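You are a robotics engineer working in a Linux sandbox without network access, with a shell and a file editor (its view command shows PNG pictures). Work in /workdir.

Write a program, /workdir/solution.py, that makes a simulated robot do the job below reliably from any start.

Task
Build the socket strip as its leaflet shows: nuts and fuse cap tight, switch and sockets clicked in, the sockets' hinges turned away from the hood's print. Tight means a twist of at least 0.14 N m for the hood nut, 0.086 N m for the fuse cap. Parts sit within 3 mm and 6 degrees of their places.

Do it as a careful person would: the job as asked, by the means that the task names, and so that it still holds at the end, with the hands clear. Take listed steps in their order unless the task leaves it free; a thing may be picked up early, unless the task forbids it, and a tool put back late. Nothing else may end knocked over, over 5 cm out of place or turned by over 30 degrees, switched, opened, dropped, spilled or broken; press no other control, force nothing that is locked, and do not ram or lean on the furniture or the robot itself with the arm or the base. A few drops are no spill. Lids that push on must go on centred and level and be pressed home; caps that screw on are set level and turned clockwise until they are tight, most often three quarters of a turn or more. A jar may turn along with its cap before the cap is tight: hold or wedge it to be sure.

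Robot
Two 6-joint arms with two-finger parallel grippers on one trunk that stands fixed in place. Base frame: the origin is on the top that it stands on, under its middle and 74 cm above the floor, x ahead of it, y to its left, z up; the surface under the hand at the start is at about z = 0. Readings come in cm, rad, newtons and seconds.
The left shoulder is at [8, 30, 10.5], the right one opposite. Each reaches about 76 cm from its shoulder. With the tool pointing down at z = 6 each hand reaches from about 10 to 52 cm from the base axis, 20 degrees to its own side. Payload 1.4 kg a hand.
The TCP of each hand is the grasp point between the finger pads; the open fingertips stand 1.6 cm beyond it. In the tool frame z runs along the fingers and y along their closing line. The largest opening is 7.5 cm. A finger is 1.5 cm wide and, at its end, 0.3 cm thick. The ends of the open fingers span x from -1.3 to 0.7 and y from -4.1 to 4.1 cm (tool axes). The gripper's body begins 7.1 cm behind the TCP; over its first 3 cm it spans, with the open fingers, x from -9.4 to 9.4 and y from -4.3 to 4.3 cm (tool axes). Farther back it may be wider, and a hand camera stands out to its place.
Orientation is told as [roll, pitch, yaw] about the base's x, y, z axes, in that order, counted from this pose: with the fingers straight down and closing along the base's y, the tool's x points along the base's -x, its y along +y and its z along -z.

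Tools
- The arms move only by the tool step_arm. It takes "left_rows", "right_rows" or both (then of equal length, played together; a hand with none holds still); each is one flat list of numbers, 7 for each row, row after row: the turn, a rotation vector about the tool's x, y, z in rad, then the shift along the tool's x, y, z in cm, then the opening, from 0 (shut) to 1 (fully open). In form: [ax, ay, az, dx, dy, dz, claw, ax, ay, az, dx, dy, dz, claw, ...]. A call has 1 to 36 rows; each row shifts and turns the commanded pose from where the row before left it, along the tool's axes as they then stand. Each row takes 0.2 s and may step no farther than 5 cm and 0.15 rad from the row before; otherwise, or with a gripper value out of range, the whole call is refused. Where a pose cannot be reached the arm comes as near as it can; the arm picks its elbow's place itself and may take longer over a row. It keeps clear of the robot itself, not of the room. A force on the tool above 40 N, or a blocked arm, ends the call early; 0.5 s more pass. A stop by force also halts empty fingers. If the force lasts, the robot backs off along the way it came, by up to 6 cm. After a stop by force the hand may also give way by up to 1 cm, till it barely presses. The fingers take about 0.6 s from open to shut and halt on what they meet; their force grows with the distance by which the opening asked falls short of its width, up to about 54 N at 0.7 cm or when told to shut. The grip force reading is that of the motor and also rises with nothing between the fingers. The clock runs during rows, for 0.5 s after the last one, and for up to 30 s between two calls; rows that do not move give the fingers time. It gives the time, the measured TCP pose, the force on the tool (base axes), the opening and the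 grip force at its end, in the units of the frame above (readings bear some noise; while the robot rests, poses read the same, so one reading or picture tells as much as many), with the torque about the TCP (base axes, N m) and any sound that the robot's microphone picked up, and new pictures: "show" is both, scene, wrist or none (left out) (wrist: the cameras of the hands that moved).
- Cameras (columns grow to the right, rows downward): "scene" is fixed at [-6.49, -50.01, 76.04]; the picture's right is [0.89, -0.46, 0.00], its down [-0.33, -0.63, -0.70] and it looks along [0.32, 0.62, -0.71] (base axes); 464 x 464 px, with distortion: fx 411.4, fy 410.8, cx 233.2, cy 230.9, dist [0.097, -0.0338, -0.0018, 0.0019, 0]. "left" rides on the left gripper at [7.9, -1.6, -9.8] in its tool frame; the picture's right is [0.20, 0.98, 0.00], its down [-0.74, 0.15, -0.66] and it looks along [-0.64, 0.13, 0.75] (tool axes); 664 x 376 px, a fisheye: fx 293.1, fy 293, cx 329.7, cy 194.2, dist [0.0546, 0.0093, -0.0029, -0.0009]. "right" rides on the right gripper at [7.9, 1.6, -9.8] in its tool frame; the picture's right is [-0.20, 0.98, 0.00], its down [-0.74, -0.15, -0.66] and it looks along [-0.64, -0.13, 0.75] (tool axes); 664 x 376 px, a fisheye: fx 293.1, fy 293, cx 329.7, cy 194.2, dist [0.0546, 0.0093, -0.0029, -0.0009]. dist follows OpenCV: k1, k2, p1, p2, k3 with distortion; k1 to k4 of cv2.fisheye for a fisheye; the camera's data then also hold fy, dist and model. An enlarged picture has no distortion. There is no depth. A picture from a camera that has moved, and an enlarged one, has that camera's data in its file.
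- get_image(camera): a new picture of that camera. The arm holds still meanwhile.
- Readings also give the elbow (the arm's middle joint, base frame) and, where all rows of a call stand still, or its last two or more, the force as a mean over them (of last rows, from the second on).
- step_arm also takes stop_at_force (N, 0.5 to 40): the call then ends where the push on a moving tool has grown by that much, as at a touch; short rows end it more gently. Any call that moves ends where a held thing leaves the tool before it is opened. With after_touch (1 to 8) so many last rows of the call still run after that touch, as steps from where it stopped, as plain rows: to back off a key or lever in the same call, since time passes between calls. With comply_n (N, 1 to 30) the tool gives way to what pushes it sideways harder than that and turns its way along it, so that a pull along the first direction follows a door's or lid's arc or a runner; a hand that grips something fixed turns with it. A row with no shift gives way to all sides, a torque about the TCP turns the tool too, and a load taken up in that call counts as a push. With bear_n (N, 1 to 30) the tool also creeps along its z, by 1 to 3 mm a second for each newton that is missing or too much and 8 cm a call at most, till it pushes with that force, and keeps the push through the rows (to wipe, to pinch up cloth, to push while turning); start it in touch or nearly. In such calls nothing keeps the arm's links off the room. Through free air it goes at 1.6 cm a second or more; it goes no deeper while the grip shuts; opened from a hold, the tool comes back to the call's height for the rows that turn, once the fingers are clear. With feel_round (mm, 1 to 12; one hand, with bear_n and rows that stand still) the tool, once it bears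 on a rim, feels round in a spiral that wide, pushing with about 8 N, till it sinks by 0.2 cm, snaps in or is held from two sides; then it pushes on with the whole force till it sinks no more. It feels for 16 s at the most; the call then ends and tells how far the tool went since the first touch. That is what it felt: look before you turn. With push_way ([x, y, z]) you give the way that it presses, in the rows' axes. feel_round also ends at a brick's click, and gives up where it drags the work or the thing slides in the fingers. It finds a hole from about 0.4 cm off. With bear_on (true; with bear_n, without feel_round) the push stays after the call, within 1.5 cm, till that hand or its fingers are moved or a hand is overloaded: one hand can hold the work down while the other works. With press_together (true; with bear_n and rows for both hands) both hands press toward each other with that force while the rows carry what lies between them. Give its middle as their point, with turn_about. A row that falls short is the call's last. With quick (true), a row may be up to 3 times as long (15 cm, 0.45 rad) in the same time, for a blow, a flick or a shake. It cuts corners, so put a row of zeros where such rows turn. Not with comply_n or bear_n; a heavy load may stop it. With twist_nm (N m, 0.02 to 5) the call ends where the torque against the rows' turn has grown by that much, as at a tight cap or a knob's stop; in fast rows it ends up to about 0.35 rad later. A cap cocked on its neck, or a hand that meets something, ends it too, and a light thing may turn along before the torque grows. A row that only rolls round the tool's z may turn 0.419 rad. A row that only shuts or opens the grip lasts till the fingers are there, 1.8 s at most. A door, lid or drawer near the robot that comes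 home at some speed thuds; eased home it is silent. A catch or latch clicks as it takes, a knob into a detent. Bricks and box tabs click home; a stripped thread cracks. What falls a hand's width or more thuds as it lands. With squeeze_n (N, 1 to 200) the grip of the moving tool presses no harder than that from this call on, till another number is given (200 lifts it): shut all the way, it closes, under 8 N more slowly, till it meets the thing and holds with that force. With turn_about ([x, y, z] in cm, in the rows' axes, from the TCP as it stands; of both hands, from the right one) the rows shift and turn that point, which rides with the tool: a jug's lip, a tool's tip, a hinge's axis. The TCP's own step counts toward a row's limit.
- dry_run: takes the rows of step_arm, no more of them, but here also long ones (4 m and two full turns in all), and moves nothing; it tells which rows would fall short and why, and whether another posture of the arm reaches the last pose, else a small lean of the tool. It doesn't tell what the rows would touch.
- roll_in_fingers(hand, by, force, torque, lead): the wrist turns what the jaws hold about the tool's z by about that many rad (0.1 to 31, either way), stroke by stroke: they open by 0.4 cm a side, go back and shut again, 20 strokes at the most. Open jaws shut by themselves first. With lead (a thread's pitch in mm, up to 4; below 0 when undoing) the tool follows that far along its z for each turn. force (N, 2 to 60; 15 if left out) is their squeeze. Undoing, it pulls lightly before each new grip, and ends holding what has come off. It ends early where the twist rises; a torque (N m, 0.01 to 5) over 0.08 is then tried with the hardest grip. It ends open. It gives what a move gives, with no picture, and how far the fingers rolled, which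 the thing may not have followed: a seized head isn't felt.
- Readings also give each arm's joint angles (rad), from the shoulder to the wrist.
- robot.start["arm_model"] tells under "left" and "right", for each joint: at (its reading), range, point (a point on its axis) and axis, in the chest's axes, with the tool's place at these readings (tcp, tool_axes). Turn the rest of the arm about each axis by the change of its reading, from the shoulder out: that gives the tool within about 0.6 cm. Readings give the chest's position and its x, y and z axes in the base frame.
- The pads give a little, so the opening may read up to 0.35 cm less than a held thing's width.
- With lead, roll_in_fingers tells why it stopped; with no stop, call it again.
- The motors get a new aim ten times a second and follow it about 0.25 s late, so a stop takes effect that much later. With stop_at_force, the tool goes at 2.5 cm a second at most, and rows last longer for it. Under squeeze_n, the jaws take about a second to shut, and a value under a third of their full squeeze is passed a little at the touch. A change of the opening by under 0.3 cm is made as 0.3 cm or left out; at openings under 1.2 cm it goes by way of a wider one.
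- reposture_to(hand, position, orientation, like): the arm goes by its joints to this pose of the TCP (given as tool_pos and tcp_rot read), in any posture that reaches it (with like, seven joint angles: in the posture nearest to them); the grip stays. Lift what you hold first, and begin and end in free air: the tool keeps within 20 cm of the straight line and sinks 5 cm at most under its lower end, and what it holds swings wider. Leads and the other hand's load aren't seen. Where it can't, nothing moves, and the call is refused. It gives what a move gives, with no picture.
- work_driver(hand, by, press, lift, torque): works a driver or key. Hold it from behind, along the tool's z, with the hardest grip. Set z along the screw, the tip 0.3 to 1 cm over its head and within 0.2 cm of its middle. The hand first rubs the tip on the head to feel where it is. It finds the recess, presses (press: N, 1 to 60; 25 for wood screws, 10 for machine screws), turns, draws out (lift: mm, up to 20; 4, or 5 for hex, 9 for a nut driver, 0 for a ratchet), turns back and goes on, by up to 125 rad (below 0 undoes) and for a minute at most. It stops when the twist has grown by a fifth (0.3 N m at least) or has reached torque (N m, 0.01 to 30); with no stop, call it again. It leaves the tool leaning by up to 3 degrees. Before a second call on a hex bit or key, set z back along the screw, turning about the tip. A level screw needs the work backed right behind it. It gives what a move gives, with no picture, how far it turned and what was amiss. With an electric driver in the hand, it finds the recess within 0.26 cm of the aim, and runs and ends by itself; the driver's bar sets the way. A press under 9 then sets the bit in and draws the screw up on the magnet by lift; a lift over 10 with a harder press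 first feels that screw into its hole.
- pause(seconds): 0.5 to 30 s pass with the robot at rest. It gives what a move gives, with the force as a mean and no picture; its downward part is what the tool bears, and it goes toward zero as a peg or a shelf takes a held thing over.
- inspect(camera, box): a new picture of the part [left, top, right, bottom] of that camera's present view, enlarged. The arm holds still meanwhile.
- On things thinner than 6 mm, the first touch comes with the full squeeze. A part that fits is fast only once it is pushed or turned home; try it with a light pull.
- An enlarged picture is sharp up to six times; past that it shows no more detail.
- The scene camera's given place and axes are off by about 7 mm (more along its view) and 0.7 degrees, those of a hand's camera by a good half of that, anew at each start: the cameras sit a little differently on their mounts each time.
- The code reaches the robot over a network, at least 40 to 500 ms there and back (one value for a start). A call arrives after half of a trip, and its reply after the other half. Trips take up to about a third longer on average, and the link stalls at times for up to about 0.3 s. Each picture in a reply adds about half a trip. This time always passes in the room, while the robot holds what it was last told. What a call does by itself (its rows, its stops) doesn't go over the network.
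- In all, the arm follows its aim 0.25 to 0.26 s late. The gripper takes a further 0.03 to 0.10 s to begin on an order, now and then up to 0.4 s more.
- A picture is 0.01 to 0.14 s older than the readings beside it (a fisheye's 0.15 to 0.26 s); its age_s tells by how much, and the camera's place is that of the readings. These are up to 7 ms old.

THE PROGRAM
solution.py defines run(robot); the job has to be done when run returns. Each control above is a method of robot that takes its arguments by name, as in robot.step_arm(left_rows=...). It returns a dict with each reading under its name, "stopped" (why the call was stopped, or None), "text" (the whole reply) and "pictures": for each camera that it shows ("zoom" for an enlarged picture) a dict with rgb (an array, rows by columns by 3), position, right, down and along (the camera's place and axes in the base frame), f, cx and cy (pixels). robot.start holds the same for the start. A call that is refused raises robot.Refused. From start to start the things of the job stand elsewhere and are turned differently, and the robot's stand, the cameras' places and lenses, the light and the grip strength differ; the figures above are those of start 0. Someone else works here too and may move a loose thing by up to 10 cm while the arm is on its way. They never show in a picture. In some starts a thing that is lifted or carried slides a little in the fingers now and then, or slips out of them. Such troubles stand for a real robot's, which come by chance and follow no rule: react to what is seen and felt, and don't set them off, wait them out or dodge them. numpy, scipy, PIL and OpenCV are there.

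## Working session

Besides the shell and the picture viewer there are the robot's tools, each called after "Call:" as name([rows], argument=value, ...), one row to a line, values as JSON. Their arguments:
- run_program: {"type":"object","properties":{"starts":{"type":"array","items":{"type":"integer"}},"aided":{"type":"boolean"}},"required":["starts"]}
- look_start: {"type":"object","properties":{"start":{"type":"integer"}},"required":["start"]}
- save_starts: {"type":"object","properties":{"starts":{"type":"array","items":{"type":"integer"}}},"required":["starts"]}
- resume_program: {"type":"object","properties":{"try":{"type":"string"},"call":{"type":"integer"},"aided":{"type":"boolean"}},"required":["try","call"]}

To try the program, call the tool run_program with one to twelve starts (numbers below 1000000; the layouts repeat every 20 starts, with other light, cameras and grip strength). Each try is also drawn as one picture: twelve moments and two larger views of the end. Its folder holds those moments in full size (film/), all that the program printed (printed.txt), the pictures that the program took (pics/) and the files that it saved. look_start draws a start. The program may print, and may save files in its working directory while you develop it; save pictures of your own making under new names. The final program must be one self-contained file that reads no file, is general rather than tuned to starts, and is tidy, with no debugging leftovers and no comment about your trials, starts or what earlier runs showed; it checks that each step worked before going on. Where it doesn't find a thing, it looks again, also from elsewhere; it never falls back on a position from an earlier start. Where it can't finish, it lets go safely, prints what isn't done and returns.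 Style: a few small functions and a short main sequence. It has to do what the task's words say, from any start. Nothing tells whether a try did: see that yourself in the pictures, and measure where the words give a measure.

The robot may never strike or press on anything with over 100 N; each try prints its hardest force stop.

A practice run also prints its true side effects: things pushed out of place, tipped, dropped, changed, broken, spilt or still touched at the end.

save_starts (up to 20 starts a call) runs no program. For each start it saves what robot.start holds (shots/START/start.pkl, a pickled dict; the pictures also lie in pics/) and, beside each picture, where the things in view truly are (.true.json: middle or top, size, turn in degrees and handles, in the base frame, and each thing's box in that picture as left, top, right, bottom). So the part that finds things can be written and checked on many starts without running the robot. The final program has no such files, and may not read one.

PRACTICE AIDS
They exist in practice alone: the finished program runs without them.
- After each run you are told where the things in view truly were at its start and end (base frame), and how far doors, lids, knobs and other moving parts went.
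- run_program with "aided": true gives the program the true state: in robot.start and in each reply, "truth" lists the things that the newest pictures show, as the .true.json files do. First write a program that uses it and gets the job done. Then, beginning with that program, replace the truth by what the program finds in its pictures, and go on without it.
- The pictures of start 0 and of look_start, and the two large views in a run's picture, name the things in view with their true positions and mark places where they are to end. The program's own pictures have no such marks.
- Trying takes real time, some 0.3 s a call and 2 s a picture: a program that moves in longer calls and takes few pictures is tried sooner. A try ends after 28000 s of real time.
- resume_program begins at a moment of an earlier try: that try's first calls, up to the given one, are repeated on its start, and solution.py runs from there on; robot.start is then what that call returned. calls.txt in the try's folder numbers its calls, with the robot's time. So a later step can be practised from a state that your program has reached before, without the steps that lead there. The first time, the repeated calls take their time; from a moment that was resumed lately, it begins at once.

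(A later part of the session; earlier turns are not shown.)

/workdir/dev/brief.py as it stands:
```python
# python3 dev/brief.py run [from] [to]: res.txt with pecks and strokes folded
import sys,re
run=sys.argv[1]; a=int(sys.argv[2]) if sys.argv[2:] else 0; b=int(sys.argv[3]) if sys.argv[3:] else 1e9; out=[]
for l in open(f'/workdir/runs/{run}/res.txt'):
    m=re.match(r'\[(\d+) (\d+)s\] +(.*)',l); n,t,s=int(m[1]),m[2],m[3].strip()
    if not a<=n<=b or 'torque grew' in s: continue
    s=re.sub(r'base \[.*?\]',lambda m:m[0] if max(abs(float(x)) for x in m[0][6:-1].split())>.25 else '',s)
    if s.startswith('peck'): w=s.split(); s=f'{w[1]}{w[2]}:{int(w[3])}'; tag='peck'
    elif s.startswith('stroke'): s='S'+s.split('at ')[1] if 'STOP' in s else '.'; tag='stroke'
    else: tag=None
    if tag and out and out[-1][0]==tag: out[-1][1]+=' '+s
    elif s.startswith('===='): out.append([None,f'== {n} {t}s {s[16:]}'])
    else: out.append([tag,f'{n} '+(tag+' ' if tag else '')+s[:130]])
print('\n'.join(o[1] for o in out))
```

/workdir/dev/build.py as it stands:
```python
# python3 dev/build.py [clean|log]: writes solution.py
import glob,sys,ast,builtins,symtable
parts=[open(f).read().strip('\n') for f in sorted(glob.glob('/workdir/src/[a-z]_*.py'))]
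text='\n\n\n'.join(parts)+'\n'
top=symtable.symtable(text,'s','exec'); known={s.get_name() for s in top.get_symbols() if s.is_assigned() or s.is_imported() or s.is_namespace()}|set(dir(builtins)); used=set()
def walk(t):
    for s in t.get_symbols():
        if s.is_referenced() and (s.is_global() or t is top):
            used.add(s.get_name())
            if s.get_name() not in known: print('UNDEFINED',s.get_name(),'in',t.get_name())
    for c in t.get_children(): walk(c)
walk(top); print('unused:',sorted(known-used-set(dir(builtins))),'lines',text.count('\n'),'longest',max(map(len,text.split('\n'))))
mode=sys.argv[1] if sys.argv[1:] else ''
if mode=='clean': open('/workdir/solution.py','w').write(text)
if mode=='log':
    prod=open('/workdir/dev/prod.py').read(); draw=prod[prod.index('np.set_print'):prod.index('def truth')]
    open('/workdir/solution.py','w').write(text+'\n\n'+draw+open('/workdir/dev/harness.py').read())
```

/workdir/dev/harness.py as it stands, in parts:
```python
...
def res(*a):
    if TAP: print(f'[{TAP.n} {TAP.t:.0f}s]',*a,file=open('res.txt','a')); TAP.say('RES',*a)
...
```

```bash
cd /workdir && export OMP_NUM_THREADS=1 && for s in 302 303 306 313 314 315 316 317 318; do echo "-- $s $(tail -1 runs/047_start$s/res.txt)"; grep -h "FAILURE\|ELSEWHERE\|   !\|SEARCH\|hood down False" runs/047_start$s/res.txt | grep -v "heard\|torque grew" | awk -F'[][ ]' '$2>66' | head -8 | cut -c1-150; done; cat > dev/pecks.py <<'E'
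# python3 dev/pecks.py runs...: pecks per insertion by kind
import sys,glob,collections,re
D=collections.defaultdict(list)
for pat in sys.argv[1:]:
  for d in sorted(glob.glob(f'/workdir/runs/{pat}_start*')):
    k=None
    for l in open(d+'/res.txt'):
        if 'CHECKPOINT' in l: k=l.split()[-1]; D[k].append([0,d[-3:]])
        elif k and (' peck ' in l or k=='bar' and '  bar (' in l): D[k][-1][0]+=1
for k,v in D.items():
    v.sort(); print(k,len(v),'median',v[len(v)//2][0],'top',' '.join(f'{n}@{s}' for n,s in v[-8:]))
E
python3 dev/pecks.py 044 047
```

```text
-- 302 [638 1712s] END cpu 140
[419 1141s] FAILURE the fuse is not to be seen in the fingers
[419 1141s] SEARCH strip
[525 1426s]    ELSEWHERE switch (20.9 11.0 0.0|-56) -> (21.3 10.9 0.0|125)
[621 1675s] FAILURE no hand can take the socket
[622 1677s] SEARCH strip
[626 1685s] FAILURE no hand can take the socket
[626 1685s] SEARCH strip
[630 1694s] FAILURE no hand can take the socket
-- 303 [676 1647s] END cpu 143
[647 1575s]    ELSEWHERE socket (23.5 -5.5 0.0|92) -> (23.4 -5.5 0.0|-89)
-- 306 [631 1483s] END cpu 132
-- 313 [652 1565s] END cpu 145
[239 526s]    ! left hand out of reach, approached as far as the arm can: row 9 (row 9: the arm would meet the robot's body; short by 0.1 cm and 0.052
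[241 527s] FAILURE the arm was stopped on its way
[241 527s] SEARCH strip
-- 314 [683 1752s] END cpu 147
-- 315 [686 1538s] END cpu 141
[175 347s] SEARCH block
[180 358s]    ELSEWHERE block (17.6 14.2 0.0|-124) -> (18.5 22.6 0.0|63)
[529 1208s]    ELSEWHERE switch (24.9 -7.2 0.0|160) -> (24.9 -7.3 0.0|-20)
-- 316 [649 1493s] END cpu 142
[457 1069s] FAILURE the strip is not where it was
[457 1069s] SEARCH strip
[516 1214s]    ELSEWHERE switch (23.7 -7.1 0.0|140) -> (23.8 -7.1 0.0|-40)
-- 317 [610 1524s] END cpu 133
[476 1222s]    ELSEWHERE switch (25.0 32.5 0.0|51) -> (25.1 32.7 0.0|-129)
-- 318 [655 1511s] END cpu 134
[226 468s] SEARCH nut
[233 476s]    ELSEWHERE nut (18.2 -7.9 0.0|-5) -> (13.4 -10.5 0.0|1)
bar 72 median 1 top 1@317 1@317 1@318 1@318 1@318 2@251 2@251 2@309
gland 24 median 3 top 3@315 3@316 3@317 3@318 7@249 12@255 16@308 40@310
block 22 median 1 top 1@303 1@306 1@313 1@314 1@315 1@316 1@317 1@318
hood 21 median 7 top 11@303 11@315 13@318 15@244 16@249 16@251 18@240 18@313
nut 39 median 3 top 3@316 3@317 4@241 4@247 4@313 4@315 4@317 4@318
fuse 19 median 5 top 5@247 8@251 8@315 9@241 9@317 10@313 11@253 12@252
cap 19 median 3 top 6@253 6@313 7@252 8@249 8@251 9@306 16@303 17@241
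switch 19 median 2 top 2@247 2@249 2@259 2@306 2@314 2@315 2@317 2@318
socket 57 median 4 top 6@259 6@302 7@245 7@315 8@245 8@249 10@247 15@314
```

```bash
cd /workdir && export OMP_NUM_THREADS=1 && python3 dev/mock.py 8 | tail -2 && python3 dev/mock.py 9 | tail -2 && python3 dev/build.py log && cp solution.py dev/old/solution048.py && rm -rf dev/old/src048 && cp -r src dev/old/src048
```

```text
1287.999999999999 {'step': 487, 'inspect': 98, 'dry': 31}
1319.6 {'step': 498, 'inspect': 100, 'dry': 32}
unused: ['_', 'run'] lines 2090 longest 130
```

Call:
run_program(starts=[320,321,322,324,325,327,328,329,330,331,332,339], aided=true)

```text
start 320: the program ran to its end; ended at 1594 s after 676 calls; force stops 0; side effects: none; picture: runs/048_start320/film.png
truly, at the start (base frame, cm): strip base middle [31.3, 8.7, 2.9], turned -88.0 degrees; brown bus bar middle [21.2, 31.3, 0.7], turned 8.0 degrees; green bus bar middle [26.9, 41.9, 0.7], turned 155.0 degrees; blue bus bar middle [12.4, -0.3, 0.7], turned -77.0 degrees; terminal block middle [38.3, 40.4, 0.8], turned 26.0 degrees; strip gland middle [19.3, -2.5, 1.2], turned -101.0 degrees; strip hood middle [40.9, 8.1, 1.9], turned -93.0 degrees; cartridge fuse middle [34.1, 32.5, 2.0], turned -70.0 degrees; hood nut middle [18.2, 16.7, 0.6], turned -29.0 degrees; snap-in socket middle [31.3, -14.9, 1.8], turned 122.0 degrees; snap-in socket middle [39.4, -18.5, 1.8], turned -104.0 degrees; rocker switch middle [40.7, 29.2, 1.4], turned -117.0 degrees; fuse cap middle [19.3, -8.6, 0.8], turned -79.0 degrees; rail nut middle [40.3, -30.5, 0.9], turned -90.0 degrees; rail nut middle [40.3, -24.5, 0.9], turned -90.0 degrees; fuse block middle [34.1, 32.5, 0.7], turned -70.0 degrees
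truly, at the end (base frame, cm): strip base middle [30.9, 8.1, 2.9], turned -80.0 degrees; brown bus bar middle [29.6, 3.6, 1.0], turned 100.0 degrees; green bus bar middle [31.6, 3.9, 1.0], turned 100.0 degrees; terminal block middle [29.7, 14.2, 1.1], turned -80.0 degrees; strip hood middle [30.9, 8.0, 2.2], turned -80.0 degrees; cartridge fuse middle [29.2, 17.3, 4.0], turned -111.0 degrees; hood nut middle [33.4, -5.7, 4.7], turned 88.0 degrees; hood nut middle [28.6, 20.9, 4.7], turned -142.0 degrees; snap-in socket middle [32.7, -1.6, 3.5], turned -80.0 degrees; snap-in socket middle [31.7, 3.9, 3.5], turned -80.0 degrees; rocker switch middle [29.8, 14.1, 3.8], turned -80.0 degrees; fuse cap middle [29.2, 17.3, 5.1], turned 87.0 degrees; mounting rail middle [29.8, -37.0, 0.4], turned 0.0 degrees; slide-in gland middle [33.0, -30.5, 1.2], turned -90.0 degrees; earth bar middle [26.3, -27.5, 1.1], turned -90.0 degrees; fuse block middle [33.8, 32.5, 0.7], turned -70.0 degrees
truly, parts that move: socket lid turns from 0 (shut) to 115 (open) degrees: -0 at the start, -0 to -0 on the way, -0 at the end; socket lid turns from 0 (shut) to 115 (open) degrees: -0 at the start, -0 to -0 on the way, -0 at the end; socket lid turns from 0 (shut) to 115 (open) degrees: -0 at the start, -0 to -0 on the way, -0 at the end; socket lid turns from 0 (shut) to 115 (open) degrees: -0 at the start, -0 to -0 on the way, -0 at the end; socket lid turns from 0 (shut) to 115 (open) degrees: -0 at the start, -0 to -0 on the way, -0 at the end; socket lid turns from 0 (shut) to 115 (open) degrees: -0 at the start, -0 to -0 on the way, -0 at the end; socket lid turns from 0 (shut) to 115 (open) degrees: -0 at the start, -0 to -0 on the way, -0 at the end; socket lid turns from 0 (shut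) to 115 (open) degrees: -0 at the start, -0 to -0 on the way, -0 at the end
socket: the left fingers missed their grip
The socket strip is built.

start 321: the program ran to its end; ended at 1744 s after 688 calls; force stops 0; side effects: none; picture: runs/048_start321/film.png
truly, at the start (base frame, cm): strip base middle [33.9, 15.4, 2.9], turned -88.0 degrees; brown bus bar middle [21.5, 36.0, 0.7], turned 18.0 degrees; green bus bar middle [49.4, 41.6, 0.7], turned 160.0 degrees; blue bus bar middle [29.7, 41.6, 0.7], turned -176.0 degrees; terminal block middle [24.0, 21.5, 0.8], turned 105.0 degrees; strip gland middle [21.6, 5.7, 1.2], turned 4.0 degrees; strip hood middle [43.3, 11.5, 1.9], turned -90.0 degrees; cartridge fuse middle [52.4, 21.5, 2.0], turned -77.0 degrees; hood nut middle [10.4, 2.7, 0.6], turned -179.0 degrees; hood nut middle [15.5, 17.1, 0.6], turned 116.0 degrees; snap-in socket middle [41.2, -11.9, 1.8], turned 130.0 degrees; snap-in socket middle [27.1, -16.4, 1.8], turned -16.0 degrees; snap-in socket middle [50.6, 14.0, 1.8], turned 14.0 degrees; rocker switch middle [30.5, -9.0, 1.4], turned 12.0 degrees; fuse cap middle [51.7, -5.8, 0.8], turned -51.0 degrees; rail nut middle [40.3, -30.5, 0.9], turned -90.0 degrees
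truly, at the end (base frame, cm): strip base middle [32.4, 15.9, 2.9], turned -84.0 degrees; brown bus bar middle [30.9, 11.5, 1.0], turned -84.0 degrees; green bus bar middle [32.9, 11.7, 1.0], turned 96.0 degrees; blue bus bar middle [34.9, 11.9, 1.0], turned 96.0 degrees; terminal block middle [31.7, 22.0, 1.1], turned 96.0 degrees; strip hood middle [32.4, 15.9, 2.2], turned -84.0 degrees; hood nut middle [31.0, 28.8, 4.7], turned 21.0 degrees; hood nut middle [34.0, 2.0, 4.7], turned 150.0 degrees; snap-in socket middle [33.0, 11.7, 3.5], turned -83.0 degrees; snap-in socket middle [32.4, 17.3, 3.5], turned -84.0 degrees; snap-in socket middle [33.6, 6.2, 3.5], turned -84.0 degrees; rocker switch middle [31.7, 22.1, 3.8], turned -84.0 degrees; fuse cap middle [31.4, 25.2, 5.1], turned -23.0 degrees; mounting rail middle [29.8, -37.0, 0.4], turned 0.0 degrees; slide-in gland middle [33.0, -30.5, 1.2], turned -90.0 degrees; earth bar middle [26.3, -27.5, 1.1], turned -90.0 degrees
truly, parts that move: socket lid turns from 0 (shut) to 115 (open) degrees: -0 at the start, -0 to -0 on the way, -0 at the end
fuse: the fuse is not to be seen in the fingers
The socket strip is built.

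start 322: the program ran to its end; ended at 1719 s after 708 calls; force stops 0; side effects: none; picture: runs/048_start322/film.png
truly, at the start (base frame, cm): strip base middle [33.5, 14.6, 2.9], turned -96.0 degrees; brown bus bar middle [28.9, 36.3, 0.7], turned 4.0 degrees; green bus bar middle [46.1, 42.7, 0.7], turned -178.0 degrees; blue bus bar middle [29.8, 33.2, 0.7], turned -3.0 degrees; terminal block middle [22.3, 23.5, 0.8], turned 75.0 degrees; strip gland middle [19.9, 18.0, 1.2], turned -22.0 degrees; strip hood middle [46.6, 12.4, 1.9], turned 81.0 degrees; cartridge fuse middle [50.7, 34.8, 2.0], turned -88.0 degrees; hood nut middle [52.9, -10.6, 0.6], turned 116.0 degrees; hood nut middle [40.6, -12.9, 0.6], turned -101.0 degrees; snap-in socket middle [14.8, -6.8, 1.8], turned -42.0 degrees; snap-in socket middle [12.1, 3.0, 1.8], turned -52.0 degrees; snap-in socket middle [34.5, -11.7, 1.8], turned 22.0 degrees; rocker switch middle [21.1, 10.8, 1.4], turned 124.0 degrees; fuse cap middle [24.8, -17.0, 0.8], turned 140.0 degrees; rail nut middle [40.3, -30.5, 0.9], turned -90.0 degrees
truly, at the end (base frame, cm): strip base middle [32.5, 13.3, 2.9], turned -87.0 degrees; brown bus bar middle [30.7, 9.0, 1.0], turned -87.0 degrees; green bus bar middle [32.7, 9.1, 1.0], turned 93.0 degrees; blue bus bar middle [34.7, 9.2, 1.0], turned -87.0 degrees; strip hood middle [32.5, 13.3, 2.2], turned -87.0 degrees; cartridge fuse middle [31.9, 22.7, 4.0], turned -89.0 degrees; hood nut middle [31.7, 26.3, 4.7], turned 139.0 degrees; hood nut middle [33.3, -0.7, 4.7], turned 56.0 degrees; snap-in socket middle [32.5, 14.7, 3.5], turned -87.0 degrees; snap-in socket middle [33.1, 3.5, 3.5], turned -87.0 degrees; snap-in socket middle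 [32.8, 9.1, 3.5], turned -86.0 degrees; rocker switch middle [32.1, 19.5, 3.8], turned -87.0 degrees; fuse cap middle [31.9, 22.7, 5.1], turned -16.0 degrees; mounting rail middle [29.8, -37.0, 0.4], turned 0.0 degrees; slide-in gland middle [33.0, -30.5, 1.2], turned -90.0 degrees; earth bar middle [26.3, -27.5, 1.1], turned -90.0 degrees
truly, parts that move: socket lid turns from 0 (shut) to 115 (open) degrees: -0 at the start, -0 to -0 on the way, -0 at the end
fuse: the fuse is not to be seen in the fingers
cap: the cap does not enter its seat
The socket strip is built.

start 324: the program ran to its end; ended at 1648 s after 701 calls; force stops 0; side effects: none; picture: runs/048_start324/film.png
truly, at the start (base frame, cm): strip base middle [31.8, 21.9, 2.9], turned -103.0 degrees; brown bus bar middle [28.2, 44.5, 0.7], turned -4.0 degrees; green bus bar middle [53.3, 39.6, 0.7], turned -93.0 degrees; blue bus bar middle [28.6, 40.4, 0.7], turned 1.0 degrees; terminal block middle [52.4, 25.7, 0.8], turned -65.0 degrees; strip gland middle [48.0, 43.9, 1.2], turned -70.0 degrees; strip hood middle [44.7, 21.4, 1.9], turned -89.0 degrees; cartridge fuse middle [41.0, 44.7, 2.0], turned -91.0 degrees; hood nut middle [19.3, -7.3, 0.6], turned -107.0 degrees; hood nut middle [49.8, 1.3, 0.6], turned 76.0 degrees; snap-in socket middle [15.8, 3.5, 1.8], turned 177.0 degrees; snap-in socket middle [40.1, -8.3, 1.8], turned 71.0 degrees; rocker switch middle [10.0, 43.6, 1.4], turned -172.0 degrees; fuse cap middle [53.6, 12.9, 0.8], turned -38.0 degrees; rail nut middle [40.3, -20.5, 0.9], turned -90.0 degrees; cover nut middle [46.3, -23.5, 0.7], turned -90.0 degrees
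truly, at the end (base frame, cm): strip base middle [30.9, 21.6, 2.9], turned -98.0 degrees; brown bus bar middle [28.3, 17.7, 1.0], turned -98.0 degrees; green bus bar middle [30.3, 17.4, 1.0], turned 82.0 degrees; blue bus bar middle [32.3, 17.1, 1.0], turned -98.0 degrees; terminal block middle [31.8, 27.7, 1.1], turned -98.0 degrees; strip gland middle [33.3, 37.8, 1.5], turned 172.0 degrees; strip hood middle [30.9, 21.6, 2.2], turned -98.0 degrees; cartridge fuse middle [32.2, 30.8, 4.0], turned 50.0 degrees; hood nut middle [32.8, 34.4, 4.7], turned 93.0 degrees; hood nut middle [28.9, 7.7, 4.7], turned -107.0 degrees; snap-in socket middle [29.6, 11.9, 3.5], turned -98.0 degrees; snap-in socket middle [31.2, 22.9, 3.5], turned -99.0 degrees; snap-in socket middle [30.4, 17.4, 3.5], turned -98.0 degrees; rocker switch middle [31.8, 27.7, 3.8], turned -98.0 degrees; fuse cap middle [32.2, 30.9, 5.1], turned -150.0 degrees; socket lid middle [31.0, 23.0, 5.2], turned to -0.0 degrees (shut 0.0, open 115.0)
truly, parts that move: socket lid turns from 0 (shut) to 115 (open) degrees: -0 at the start, -0 to -0 on the way, -0 at the end; socket lid turns from 0 (shut) to 115 (open) degrees: -0 at the start, -0 to -0 on the way, -0 at the end; socket lid turns from 0 (shut) to 115 (open) degrees: -0 at the start, -0 to -0 on the way, -0 at the end; socket lid turns from 0 (shut) to 115 (open) degrees: -0 at the start, -0 to -0 on the way, -0 at the end; socket lid turns from 0 (shut) to 115 (open) degrees: -0 at the start, -0 to -0 on the way, -0 at the end; socket lid turns from 0 (shut) to 115 (open) degrees: -0 at the start, -0 to -0 on the way, -0 at the end; socket lid turns from 0 (shut) to 115 (open) degrees: -0 at the start, -0 to -0 on the way, -0 at the end;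 socket lid turns from 0 (shut) to 115 (open) degrees: -0 at the start, -0 to -0 on the way, -0 at the end
block: the left hand does not get to its grip
The socket strip is built.

start 325: the program ran to its end; ended at 1476 s after 641 calls; force stops 0; side effects: none; picture: runs/048_start325/film.png
truly, at the start (base frame, cm): strip base middle [32.6, 12.3, 2.9], turned -96.0 degrees; brown bus bar middle [27.4, 35.1, 0.7], turned 22.0 degrees; green bus bar middle [53.5, 37.8, 0.7], turned 92.0 degrees; blue bus bar middle [53.5, 13.2, 0.7], turned 91.0 degrees; terminal block middle [28.9, 43.2, 0.8], turned 63.0 degrees; strip gland middle [18.1, 7.3, 1.2], turned 61.0 degrees; strip hood middle [45.3, 10.7, 1.9], turned -86.0 degrees; cartridge fuse middle [46.2, 30.8, 2.0], turned -85.0 degrees; hood nut middle [22.5, -17.4, 0.6], turned 30.0 degrees; hood nut middle [24.1, 14.3, 0.6], turned 106.0 degrees; snap-in socket middle [12.8, -8.2, 1.8], turned 77.0 degrees; snap-in socket middle [51.4, -14.7, 1.8], turned -39.0 degrees; snap-in socket middle [33.3, -13.9, 1.8], turned 74.0 degrees; rocker switch middle [26.4, -11.8, 1.4], turned 78.0 degrees; fuse cap middle [19.1, 21.7, 0.8], turned 51.0 degrees; rail nut middle [40.3, -30.5, 0.9], turned -90.0 degrees
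truly, at the end (base frame, cm): strip base middle [31.8, 14.4, 2.9], turned -93.0 degrees; brown bus bar middle [29.6, 10.3, 1.0], turned -93.0 degrees; green bus bar middle [31.6, 10.2, 1.0], turned -93.0 degrees; blue bus bar middle [33.6, 10.1, 1.0], turned 87.0 degrees; terminal block middle [32.1, 20.6, 1.1], turned 87.0 degrees; strip hood middle [31.8, 14.4, 2.2], turned -93.0 degrees; cartridge fuse middle [32.3, 23.8, 4.0], turned -95.0 degrees; hood nut middle [32.4, 27.4, 4.7], turned 44.0 degrees; hood nut middle [31.2, 0.4, 4.7], turned -113.0 degrees; snap-in socket middle [31.5, 4.6, 3.5], turned -93.0 degrees; snap-in socket middle [32.0, 15.8, 3.5], turned -93.0 degrees; snap-in socket middle [31.7, 10.2, 3.5], turned -92.0 degrees; rocker switch middle [32.1, 20.6, 3.8], turned -92.0 degrees; fuse cap middle [32.3, 23.8, 5.1], turned -170.0 degrees; mounting rail middle [29.8, -37.0, 0.4], turned 0.0 degrees; slide-in gland middle [33.0, -30.5, 1.2], turned -90.0 degrees
truly, parts that move: socket lid turns from 0 (shut) to 115 (open) degrees: -0 at the start, -0 to -0 on the way, -0 at the end
The socket strip is built.

start 327: the program ran to its end; ended at 1565 s after 687 calls; force stops 0; side effects: none; picture: runs/048_start327/film.png
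truly, at the start (base frame, cm): strip base middle [32.5, 13.1, 2.9], turned -96.0 degrees; brown bus bar middle [36.0, 41.4, 0.7], turned -119.0 degrees; green bus bar middle [49.3, 40.1, 0.7], turned 13.0 degrees; blue bus bar middle [21.2, 34.0, 0.7], turned 13.0 degrees; terminal block middle [13.4, -5.4, 0.8], turned -16.0 degrees; strip gland middle [22.5, 19.8, 1.2], turned 58.0 degrees; strip hood middle [44.2, 10.9, 1.9], turned -89.0 degrees; cartridge fuse middle [44.4, 30.7, 2.0], turned -100.0 degrees; hood nut middle [18.1, 3.5, 0.6], turned 54.0 degrees; hood nut middle [20.0, 12.6, 0.6], turned 119.0 degrees; snap-in socket middle [38.8, -9.7, 1.8], turned -167.0 degrees; snap-in socket middle [53.1, -17.9, 1.8], turned 68.0 degrees; snap-in socket middle [1.8, -11.6, 1.8], turned -110.0 degrees; rocker switch middle [16.4, -13.0, 1.4], turned 53.0 degrees; fuse cap middle [47.4, -11.4, 0.8], turned -54.0 degrees; rail nut middle [40.3, -30.5, 0.9], turned -90.0 degrees
truly, at the end (base frame, cm): strip base middle [32.7, 14.5, 2.9], turned -92.0 degrees; brown bus bar middle [30.5, 10.4, 1.0], turned 87.0 degrees; green bus bar middle [32.5, 10.3, 1.0], turned -92.0 degrees; blue bus bar middle [34.5, 10.2, 1.0], turned 87.0 degrees; strip gland middle [33.3, 30.9, 1.5], turned 178.0 degrees; strip hood middle [32.7, 14.5, 2.2], turned -92.0 degrees; cartridge fuse middle [33.1, 23.9, 4.0], turned 85.0 degrees; hood nut middle [32.1, 0.5, 4.7], turned -178.0 degrees; hood nut middle [33.2, 27.5, 4.7], turned -3.0 degrees; snap-in socket middle [32.6, 10.3, 3.5], turned -92.0 degrees; snap-in socket middle [32.8, 15.9, 3.5], turned -92.0 degrees; snap-in socket middle [32.4, 4.7, 3.5], turned -93.0 degrees; rocker switch middle [32.9, 20.7, 3.8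], turned -91.0 degrees; fuse cap middle [33.1, 23.9, 5.1], turned 49.0 degrees; mounting rail middle [29.8, -37.0, 0.4], turned 0.0 degrees; slide-in gland middle [33.0, -30.5, 1.2], turned -90.0 degrees
truly, parts that move: socket lid turns from 0 (shut) to 115 (open) degrees: -0 at the start, -0 to -0 on the way, -0 at the end
The socket strip is built.

start 328: the program ran to its end; ended at 1561 s after 657 calls; force stops 0; side effects: none; picture: runs/048_start328/film.png
truly, at the start (base frame, cm): strip base middle [32.8, 29.9, 2.9], turned -90.0 degrees; brown bus bar middle [31.9, 55.6, 0.7], turned 8.0 degrees; green bus bar middle [28.8, 59.5, 0.7], turned 0.0 degrees; blue bus bar middle [23.1, 50.9, 0.7], turned -5.0 degrees; terminal block middle [13.6, 41.9, 0.8], turned 116.0 degrees; strip gland middle [15.5, 26.2, 1.2], turned 17.0 degrees; strip hood middle [47.6, 30.7, 1.9], turned -90.0 degrees; cartridge fuse middle [44.1, 53.2, 2.0], turned -88.0 degrees; hood nut middle [17.5, -0.6, 0.6], turned -118.0 degrees; hood nut middle [45.6, 4.2, 0.6], turned 142.0 degrees; snap-in socket middle [12.7, 8.0, 1.8], turned -140.0 degrees; snap-in socket middle [37.7, 7.0, 1.8], turned -174.0 degrees; snap-in socket middle [21.9, 14.8, 1.8], turned 84.0 degrees; rocker switch middle [37.6, 63.5, 1.4], turned -108.0 degrees; fuse cap middle [17.7, 32.1, 0.8], turned 5.0 degrees; breaker box cover middle [45.2, -34.0, 3.8], turned -90.0 degrees
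truly, at the end (base frame, cm): strip base middle [32.8, 29.5, 2.9], turned -84.0 degrees; brown bus bar middle [31.2, 25.2, 1.0], turned -84.0 degrees; green bus bar middle [33.2, 25.4, 1.0], turned -84.0 degrees; blue bus bar middle [35.2, 25.6, 1.0], turned -84.0 degrees; terminal block middle [32.1, 35.7, 1.1], turned 96.0 degrees; strip gland middle [31.0, 45.8, 1.5], turned -174.0 degrees; strip hood middle [32.8, 29.5, 2.2], turned -84.0 degrees; cartridge fuse middle [31.8, 38.9, 4.0], turned 93.0 degrees; hood nut middle [34.2, 15.6, 4.7], turned -46.0 degrees; hood nut middle [31.4, 42.5, 4.7], turned 22.0 degrees; snap-in socket middle [33.3, 25.3, 3.5], turned -84.0 degrees; snap-in socket middle [32.7, 30.9, 3.5], turned -84.0 degrees; snap-in socket middle [33.9, 19.8, 3.5], turned -84.0 degrees; rocker switch middle [32.1, 35.7, 3.8], turned -85.0 degrees; fuse cap middle [31.8, 38.9, 5.1], turned 149.0 degrees; socket lid middle [32.5, 30.9, 5.2], turned to -0.0 degrees (shut 0.0, open 115.0)
truly, parts that move: socket lid turns from 0 (shut) to 115 (open) degrees: -0 at the start, -0 to -0 on the way, -0 at the end
The socket strip is built.

start 329: the program ran to its end; ended at 1447 s after 816 calls; force stops 0; side effects: none; picture: runs/048_start329/film.png
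truly, at the start (base frame, cm): strip base middle [33.6, 31.6, 2.9], turned -95.0 degrees; brown bus bar middle [35.7, 61.9, 0.7], turned 108.0 degrees; green bus bar middle [13.2, 49.1, 0.7], turned 81.0 degrees; blue bus bar middle [30.2, 52.0, 0.7], turned 4.0 degrees; terminal block middle [12.1, 37.2, 0.8], turned -1.0 degrees; strip gland middle [45.7, 59.7, 1.2], turned 39.0 degrees; strip hood middle [46.5, 26.1, 1.9], turned -97.0 degrees; hood nut middle [22.6, 42.3, 0.6], turned -72.0 degrees; hood nut middle [12.0, 23.0, 0.6], turned 19.0 degrees; snap-in socket middle [13.6, 5.9, 1.8], turned -166.0 degrees; snap-in socket middle [22.6, 6.3, 1.8], turned -55.0 degrees; snap-in socket middle [22.0, 33.0, 1.8], turned 90.0 degrees; rocker switch middle [18.5, 24.5, 1.4], turned 132.0 degrees; fuse cap middle [33.0, 9.0, 0.8], turned -81.0 degrees; breaker box cover middle [45.2, -34.0, 3.8], turned -90.0 degrees; scrap tray middle [22.8, 72.0, 1.8], turned -90.0 degrees
truly, at the end (base frame, cm): strip base middle [33.0, 31.1, 2.9], turned -95.0 degrees; brown bus bar middle [30.6, 27.1, 1.0], turned -95.0 degrees; green bus bar middle [32.6, 26.9, 1.0], turned 85.0 degrees; blue bus bar middle [34.6, 26.7, 1.0], turned 85.0 degrees; terminal block middle [33.5, 37.2, 1.1], turned 85.0 degrees; strip gland middle [34.5, 47.4, 1.5], turned 175.0 degrees; strip hood middle [19.3, 52.0, 3.0], turned -1.0 degrees; cartridge fuse middle [43.6, 49.7, 2.0], turned -78.0 degrees; hood nut middle [22.6, 42.3, 0.6], turned -72.0 degrees; hood nut middle [12.0, 23.0, 0.6], turned 19.0 degrees; snap-in socket middle [13.6, 5.9, 1.8], turned -166.0 degrees; snap-in socket middle [22.0, 33.0, 1.8], turned 90.0 degrees; rocker switch middle [18.5, 24.5, 1.4],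 turned 132.0 degrees; socket lid middle [22.2, 33.0, 3.5], turned to -0.0 degrees (shut 0.0, open 115.0); breaker box base middle [27.9, -34.0, 4.0], turned -90.0 degrees; breaker box cover middle [45.2, -34.0, 3.8], turned -90.0 degrees
truly, parts that move: socket lid turns from 0 (shut) to 115 (open) degrees: -0 at the start, -0 to -0 on the way, -0 at the end; socket lid turns from 0 (shut) to 115 (open) degrees: -0 at the start, -0 to -0 on the way, -0 at the end; socket lid turns from 0 (shut) to 115 (open) degrees: -0 at the start, -0 to -0 on the way, -0 at the end; socket lid turns from 0 (shut) to 115 (open) degrees: -0 at the start, -0 to -0 on the way, -0 at the end
hood: the hood rides on the base's rim
hood: the base is not to be seen
hood: the base is not to be seen
hood: the base is not to be seen
hood: the hood cannot be brought to hand
Stopped: the hood could not be fitted. Not fitted: hood, nut, nut, fuse, cap, switch, socket, socket, socket

start 330: the program ran to its end; ended at 1425 s after 603 calls; force stops 0; side effects: none; picture: runs/048_start330/film.png
truly, at the start (base frame, cm): strip base middle [31.8, 11.5, 2.9], turned -90.0 degrees; brown bus bar middle [22.2, 35.4, 0.7], turned 2.0 degrees; green bus bar middle [26.5, 39.8, 0.7], turned 0.0 degrees; blue bus bar middle [31.5, 30.3, 0.7], turned -4.0 degrees; terminal block middle [15.9, 8.3, 0.8], turned 13.0 degrees; strip gland middle [46.2, 30.1, 1.2], turned 177.0 degrees; strip hood middle [46.5, 6.4, 1.9], turned -98.0 degrees; cartridge fuse middle [52.3, 28.5, 2.0], turned -102.0 degrees; hood nut middle [24.3, -21.0, 0.6], turned -102.0 degrees; hood nut middle [20.0, 12.9, 0.6], turned 169.0 degrees; snap-in socket middle [15.5, -11.8, 1.8], turned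 33.0 degrees; snap-in socket middle [34.9, -18.0, 1.8], turned -109.0 degrees; snap-in socket middle [23.1, 3.7, 1.8], turned 105.0 degrees; rocker switch middle [21.0, 23.7, 1.4], turned -112.0 degrees; fuse cap middle [24.6, 11.0, 0.8], turned 64.0 degrees; rail nut middle [40.3, -30.5, 0.9], turned -90.0 degrees
truly, at the end (base frame, cm): strip base middle [31.6, 11.8, 2.9], turned -107.0 degrees; brown bus bar middle [28.5, 8.4, 1.0], turned 73.0 degrees; green bus bar middle [30.7, 7.5, 1.0], turned -104.0 degrees; blue bus bar middle [31.5, 30.3, 0.7], turned -4.0 degrees; terminal block middle [15.9, 8.3, 0.8], turned 13.0 degrees; strip gland middle [46.2, 30.1, 1.2], turned 177.0 degrees; strip hood middle [46.5, 6.4, 1.9], turned -98.0 degrees; cartridge fuse middle [52.3, 28.5, 2.0], turned -102.0 degrees; hood nut middle [24.3, -21.0, 0.6], turned -102.0 degrees; hood nut middle [20.0, 12.9, 0.6], turned 169.0 degrees; snap-in socket middle [15.5, -11.8, 1.8], turned 33.0 degrees; snap-in socket middle [34.9, -18.0, 1.8], turned -109.0 degrees; rocker switch middle [21.0, 23.7, 1.4], turned -112.0 degrees; fuse cap middle [24.6, 11.0, 0.8], turned 64.0 degrees; mounting rail middle [29.8, -37.0, 0.4], turned 0.0 degrees; slide-in gland middle [33.0, -30.5, 1.2], turned -90.0 degrees
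truly, parts that move: socket lid turns from 0 (shut) to 115 (open) degrees: -0 at the start, -0 to -0 on the way, -0 at the end
green bar: the green bar does not drop into its slots
green bar: the base is not to be seen
green bar: the base is not to be seen
green bar: the base is not to be seen
green bar: the base is not to be seen
Stopped: the green bar could not be fitted. Not fitted: green bar, blue bar, gland, block, hood, nut, nut, fuse, cap, switch, socket, socket, socket

start 331: the program ran to its end; ended at 1587 s after 699 calls; force stops 0; side effects: none; picture: runs/048_start331/film.png
truly, at the start (base frame, cm): strip base middle [31.8, 11.5, 2.9], turned -90.0 degrees; brown bus bar middle [29.4, 43.8, 0.7], turned -180.0 degrees; green bus bar middle [25.4, 38.7, 0.7], turned -175.0 degrees; blue bus bar middle [15.0, 23.5, 0.7], turned 111.0 degrees; terminal block middle [35.2, 32.8, 0.8], turned 133.0 degrees; strip gland middle [48.3, 41.1, 1.2], turned 104.0 degrees; strip hood middle [43.3, 11.5, 1.9], turned -90.0 degrees; cartridge fuse middle [43.3, 34.0, 2.0], turned -90.0 degrees; hood nut middle [52.2, -4.7, 0.6], turned 167.0 degrees; hood nut middle [46.8, -7.2, 0.6], turned 80.0 degrees; snap-in socket middle [13.4, -8.0, 1.8], turned -177.0 degrees; snap-in socket middle [17.0, -15.7, 1.8], turned -119.0 degrees; snap-in socket middle [40.1, -17.2, 1.8], turned 152.0 degrees; rocker switch middle [50.5, 9.5, 1.4], turned 123.0 degrees; fuse cap middle [24.4, -4.2, 0.8], turned 126.0 degrees; rail nut middle [40.3, -30.5, 0.9], turned -90.0 degrees
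truly, at the end (base frame, cm): strip base middle [31.8, 10.8, 2.9], turned -86.0 degrees; brown bus bar middle [30.1, 6.4, 1.0], turned 94.0 degrees; green bus bar middle [32.1, 6.6, 1.0], turned 94.0 degrees; terminal block middle [31.4, 17.0, 1.1], turned 94.0 degrees; strip gland middle [30.8, 27.2, 1.5], turned -176.0 degrees; strip hood middle [31.8, 10.8, 2.2], turned -86.0 degrees; cartridge fuse middle [31.2, 20.2, 4.0], turned 91.0 degrees; hood nut middle [32.7, -3.2, 4.7], turned -163.0 degrees; hood nut middle [30.9, 23.8, 4.7], turned -33.0 degrees; snap-in socket middle [32.2, 6.6, 3.5], turned -87.0 degrees; snap-in socket middle [32.5, 1.0, 3.5], turned -86.0 degrees; snap-in socket middle [31.8, 12.2, 3.5], turned -87.0 degrees; rocker switch middle [31.4, 17.0, 3.8], turned -86.0 degrees; fuse cap middle [31.2, 20.2, 5.1], turned -74.0 degrees; mounting rail middle [29.8, -37.0, 0.4], turned 0.0 degrees; slide-in gland middle [33.0, -30.5, 1.2], turned -90.0 degrees
truly, parts that move: socket lid turns from 0 (shut) to 115 (open) degrees: -0 at the start, -0 to -0 on the way, -0 at the end
The socket strip is built.

start 332: the program ran to its end; ended at 1298 s after 641 calls; force stops 0; side effects: none; picture: runs/048_start332/film.png
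truly, at the start (base frame, cm): strip base middle [31.0, 28.4, 2.9], turned 106.0 degrees; brown bus bar middle [28.8, 55.5, 0.7], turned 0.0 degrees; green bus bar middle [42.6, 60.1, 0.7], turned -6.0 degrees; blue bus bar middle [16.6, 52.7, 0.7], turned -71.0 degrees; terminal block middle [30.3, 50.9, 0.8], turned 32.0 degrees; strip gland middle [9.6, 45.4, 1.2], turned -16.0 degrees; strip hood middle [43.3, 31.5, 1.9], turned -90.0 degrees; cartridge fuse middle [41.6, 51.1, 2.0], turned -104.0 degrees; hood nut middle [53.3, 27.9, 0.6], turned -160.0 degrees; hood nut middle [53.6, 19.1, 0.6], turned -82.0 degrees; snap-in socket middle [17.6, 31.8, 1.8], turned 159.0 degrees; snap-in socket middle [30.8, 6.8, 1.8], turned -105.0 degrees; rocker switch middle [12.1, 6.5, 1.4], turned -91.0 degrees; fuse cap middle [47.4, 11.9, 0.8], turned 152.0 degrees; breaker box cover middle [45.2, -34.0, 3.8], turned -90.0 degrees; breaker box base middle [27.9, -34.0, 4.0], turned -90.0 degrees
truly, at the end (base frame, cm): strip base middle [30.6, 28.7, 2.9], turned 106.0 degrees; brown bus bar middle [31.4, 33.3, 1.0], turned -74.0 degrees; green bus bar middle [29.5, 32.8, 1.0], turned -75.0 degrees; blue bus bar middle [27.5, 32.2, 1.0], turned 106.0 degrees; terminal block middle [32.3, 22.8, 1.1], turned -74.0 degrees; strip gland middle [35.0, 12.9, 1.5], turned 16.0 degrees; strip hood middle [16.5, 0.6, 1.9], turned 59.0 degrees; cartridge fuse middle [41.6, 51.1, 2.0], turned -104.0 degrees; hood nut middle [53.3, 27.9, 0.6], turned -160.0 degrees; hood nut middle [53.6, 19.1, 0.6], turned -82.0 degrees; snap-in socket middle [17.6, 31.8, 1.8], turned 159.0 degrees; snap-in socket middle [14.0, 20.0, 1.8], turned -178.0 degrees; snap-in socket middle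 [30.8, 6.8, 1.8], turned -105.0 degrees; rocker switch middle [12.1, 6.5, 1.4], turned -91.0 degrees; fuse cap middle [47.4, 11.9, 0.8], turned 152.0 degrees; socket lid middle [17.7, 31.9, 3.5], turned to -0.0 degrees (shut 0.0, open 115.0)
truly, parts that move: socket lid turns from 0 (shut) to 115 (open) degrees: -0 at the start, -0 to -0 on the way, -0 at the end; socket lid turns from 0 (shut) to 115 (open) degrees: -0 at the start, -0 to -0 on the way, -0 at the end; socket lid turns from 0 (shut) to 115 (open) degrees: -0 at the start, -0 to -0 on the way, -0 at the end
hood: the hood rides on the base's rim
hood: the base is not to be seen
hood: the base is not to be seen
hood: the base is not to be seen
hood: the base is not to be seen
Stopped: the hood could not be fitted. Not fitted: hood, nut, nut, fuse, cap, switch, socket, socket, socket

start 339: the program ran to its end; ended at 1884 s after 834 calls; force stops 0; side effects: none; picture: runs/048_start339/film.png
truly, at the start (base frame, cm): strip base middle [26.6, 6.3, 2.9], turned -90.0 degrees; brown bus bar middle [23.1, 30.9, 0.7], turned -3.0 degrees; green bus bar middle [26.0, 35.2, 0.7], turned 0.0 degrees; blue bus bar middle [5.0, 16.2, 0.7], turned 154.0 degrees; terminal block middle [17.3, 0.0, 0.8], turned -137.0 degrees; strip gland middle [45.6, 4.1, 1.2], turned 111.0 degrees; strip hood middle [38.3, 6.5, 1.9], turned -90.0 degrees; cartridge fuse middle [47.4, 27.9, 2.0], turned -73.0 degrees; hood nut middle [14.9, 19.0, 0.6], turned -85.0 degrees; hood nut middle [7.8, -0.6, 0.6], turned -134.0 degrees; snap-in socket middle [18.5, -22.4, 1.8], turned 177.0 degrees; snap-in socket middle [16.2, -13.9, 1.8], turned -93.0 degrees; snap-in socket middle [45.0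, -17.8, 1.8], turned 146.0 degrees; rocker switch middle [41.4, 25.6, 1.4], turned 100.0 degrees; fuse cap middle [20.0, 9.5, 0.8], turned -175.0 degrees; rail nut middle [35.3, -29.5, 0.9], turned -90.0 degrees
truly, at the end (base frame, cm): strip base middle [26.3, 7.9, 2.9], turned -87.0 degrees; brown bus bar middle [24.5, 3.6, 1.0], turned -87.0 degrees; green bus bar middle [26.5, 3.7, 1.0], turned -87.0 degrees; strip gland middle [25.4, 24.2, 1.5], turned -177.0 degrees; strip hood middle [26.3, 7.9, 2.2], turned -87.0 degrees; cartridge fuse middle [25.8, 17.3, 4.0], turned -179.0 degrees; hood nut middle [25.6, 20.9, 4.7], turned -162.0 degrees; hood nut middle [27.0, -6.1, 4.7], turned 102.0 degrees; snap-in socket middle [26.9, -1.9, 3.5], turned -87.0 degrees; snap-in socket middle [26.3, 9.3, 3.5], turned -87.0 degrees; snap-in socket middle [26.6, 3.7, 3.5], turned -87.0 degrees; rocker switch middle [26.0, 14.0, 3.8], turned -87.0 degrees; fuse cap middle [25.8, 17.3, 5.1], turned -119.0 degrees; slide-in gland middle [28.0, -35.5, 1.2], turned -90.0 degrees; slide-in gland middle [28.0, -29.5, 1.2], turned -90.0 degrees; earth bar middle [21.3, -32.5, 1.1], turned -90.0 degrees
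truly, parts that move: socket lid turns from 0 (shut) to 115 (open) degrees: -0 at the start, -0 to -0 on the way, -0 at the end
The socket strip is built.
```

```bash
cd /workdir && export OMP_NUM_THREADS=1; for s in 329 332; do echo "---- $s"; python3 dev/brief.py 048_start$s | awk '/== .* hood/{p=1} p' | head -32 | cut -c1-260; done; echo ---- 330;  python3 dev/brief.py 048_start330 | awk '/== .* brown/{p=1} p' | head -30 | cut -c1-200
```

```text
---- 329
== 192 359s hood
196 pick hood (46.5 26.3 0.0|-96) left cost 0.8 yaw 0 tilt 0 lean 0 to (33.3 31.3 2.2|-95)
203 grip off (-11 +0 +9|+0.3 +0.0 +0.2) w 5.98
205 sight (+49 -825 +620|-1.0 +0.1 -0.2)  w 5.98
208 peck +7-8:107 +13-8:52 +15-7:51 +11-1:23 +16+1:19
217 rim h+18 roll -0.3
217 hood down True
218 rim h+55 roll -0.2
218 hood down False
221 pick hood (33.1 31.2 0.3|-95) left cost 0.7 yaw 0 tilt 0 lean 0 to (33.2 31.2 2.2|-95)
227 grip off (+3 -2 +0|-0.2 -0.8 -0.0) w 5.98
227 FAILURE the hood rides on the base's rim
227 SEARCH base
319 FAILURE the base is not to be seen
319 SEARCH base
418 FAILURE the base is not to be seen
418 SEARCH base
527 FAILURE the base is not to be seen
527 SEARCH base
594 place base (32.8 31.2 0.0|-95)
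602 SEARCH hood
663 place hood (19.1 53.1 0.0|-0)
663 ELSEWHERE hood (16.9 51.2 0.0|0) -> (19.1 53.1 0.0|-0)
666 SEARCH hood
696 place hood (19.1 52.6 0.0|-1)
696 ELSEWHERE hood (19.1 53.1 0.0|-0) -> (19.1 52.6 0.0|-1)
699 SEARCH hood
758 place hood (19.0 53.3 0.0|-0)
758 ELSEWHERE hood (19.1 52.6 0.0|-1) -> (19.0 53.3 0.0|-0)
761 SEARCH hood
797 place hood (18.9 51.8 0.0|-1)
797 ELSEWHERE hood (19.0 53.3 0.0|-0) -> (18.9 51.8 0.0|-1)
---- 332
== 182 370s hood
185 pick hood (43.4 31.8 0.0|-89) left cost 0.6 yaw 180 tilt 0 lean 0 to (30.8 28.9 2.2|107)
192 grip off (-1 +1 +5|-0.1 +0.0 -0.0) w 5.96
194 sight (+10 +819 +610|+0.5 -1.3 +1.2)  w 5.96
197 peck -5+5:115 -15+5:103 -16+18:96 -17+7:93 -0+28:64 +7+29:45 -5+36:48 -14+22:28 -15+21:18
210 rim h+55 roll -0.0
210 hood down False
213 pick hood (30.6 28.7 0.3|106) left cost 0.6 yaw 180 tilt 0 lean 0 to (30.7 28.7 2.2|106)
220 grip off (+9 +1 +21|-0.2 +0.8 +0.3) w 5.96
220 FAILURE the hood rides on the base's rim
220 SEARCH base
337 FAILURE the base is not to be seen
337 SEARCH base
428 FAILURE the base is not to be seen
428 SEARCH base
524 FAILURE the base is not to be seen
524 SEARCH base
632 FAILURE the base is not to be seen
632 FAILURE the hood could not be fitted
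641 END cpu 208
---- 330
== 66 112s brown bar
69 pick brown bar (21.9 35.6 0.0|2) left cost 2.5 yaw 0 tilt -20 lean 0 to (41.0 19.5 0.0|90)
76 grip off (+21 +5 +4|+2.5 -0.2 -0.2) w 0.51
85 pick brown bar (41.1 19.6 0.0|90) left cost 4.4 yaw 180 tilt 0 lean 0 to (29.8 7.2 0.9|90)
91 grip off (+15 -1 +10|-0.7 -0.5 +0.0) w 0.51
93 sight (-10 +3 +118|+0.0 +0.3 -0.4)  w 0.51
103 bar (0, 0) (-1 -1 +1|-3.5 -0.1 +0.1) 
== 104 194s green bar
107 pick green bar (26.3 40.2 0.0|0) left cost 0.7 yaw 0 tilt 0 lean 0 to (31.8 7.4 0.9|-90)
112 grip off (+3 -1 -16|+0.9 +0.5 -0.0) w 0.49
114 sight (-17 +1 +127|-0.6 -0.0 +0.7)  w 0.49
124 bar (1, 1) (-5 +18 +64|+1.8 -0.2 +1.8) 
132 bar (0, 0) (+23 +38 +3|-2.4 -0.0 +3.4) 
140 bar (1, 0) (-6 +46 +30|+2.8 +1.9 +3.6) 
148 bar (0, 0) (+25 +39 +3|-2.0 +0.1 +3.5) 
156 bar (0, 0) (+11 +49 +0|+2.4 +0.1 +3.5) 
164 bar (0, 0) (+20 +40 +3|-2.2 -0.1 +3.4) 
172 bar (0, 0) (+19 +38 +2|-3.1 -0.0 +3.5) 
180 bar (1, 0) (-7 +45 +35|+2.1 +1.9 +3.7) 
181 FAILURE the green bar does not drop into its slots
183 SEARCH base
291 FAILURE the base is not to be seen
291 SEARCH base
387 FAILURE the base is not to be seen
387 SEARCH base
493 FAILURE the base is not to be seen
493 SEARCH base
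602 FAILURE the base is not to be seen
602 FAILURE the green bar could not be fitted
603 END cpu 241
```

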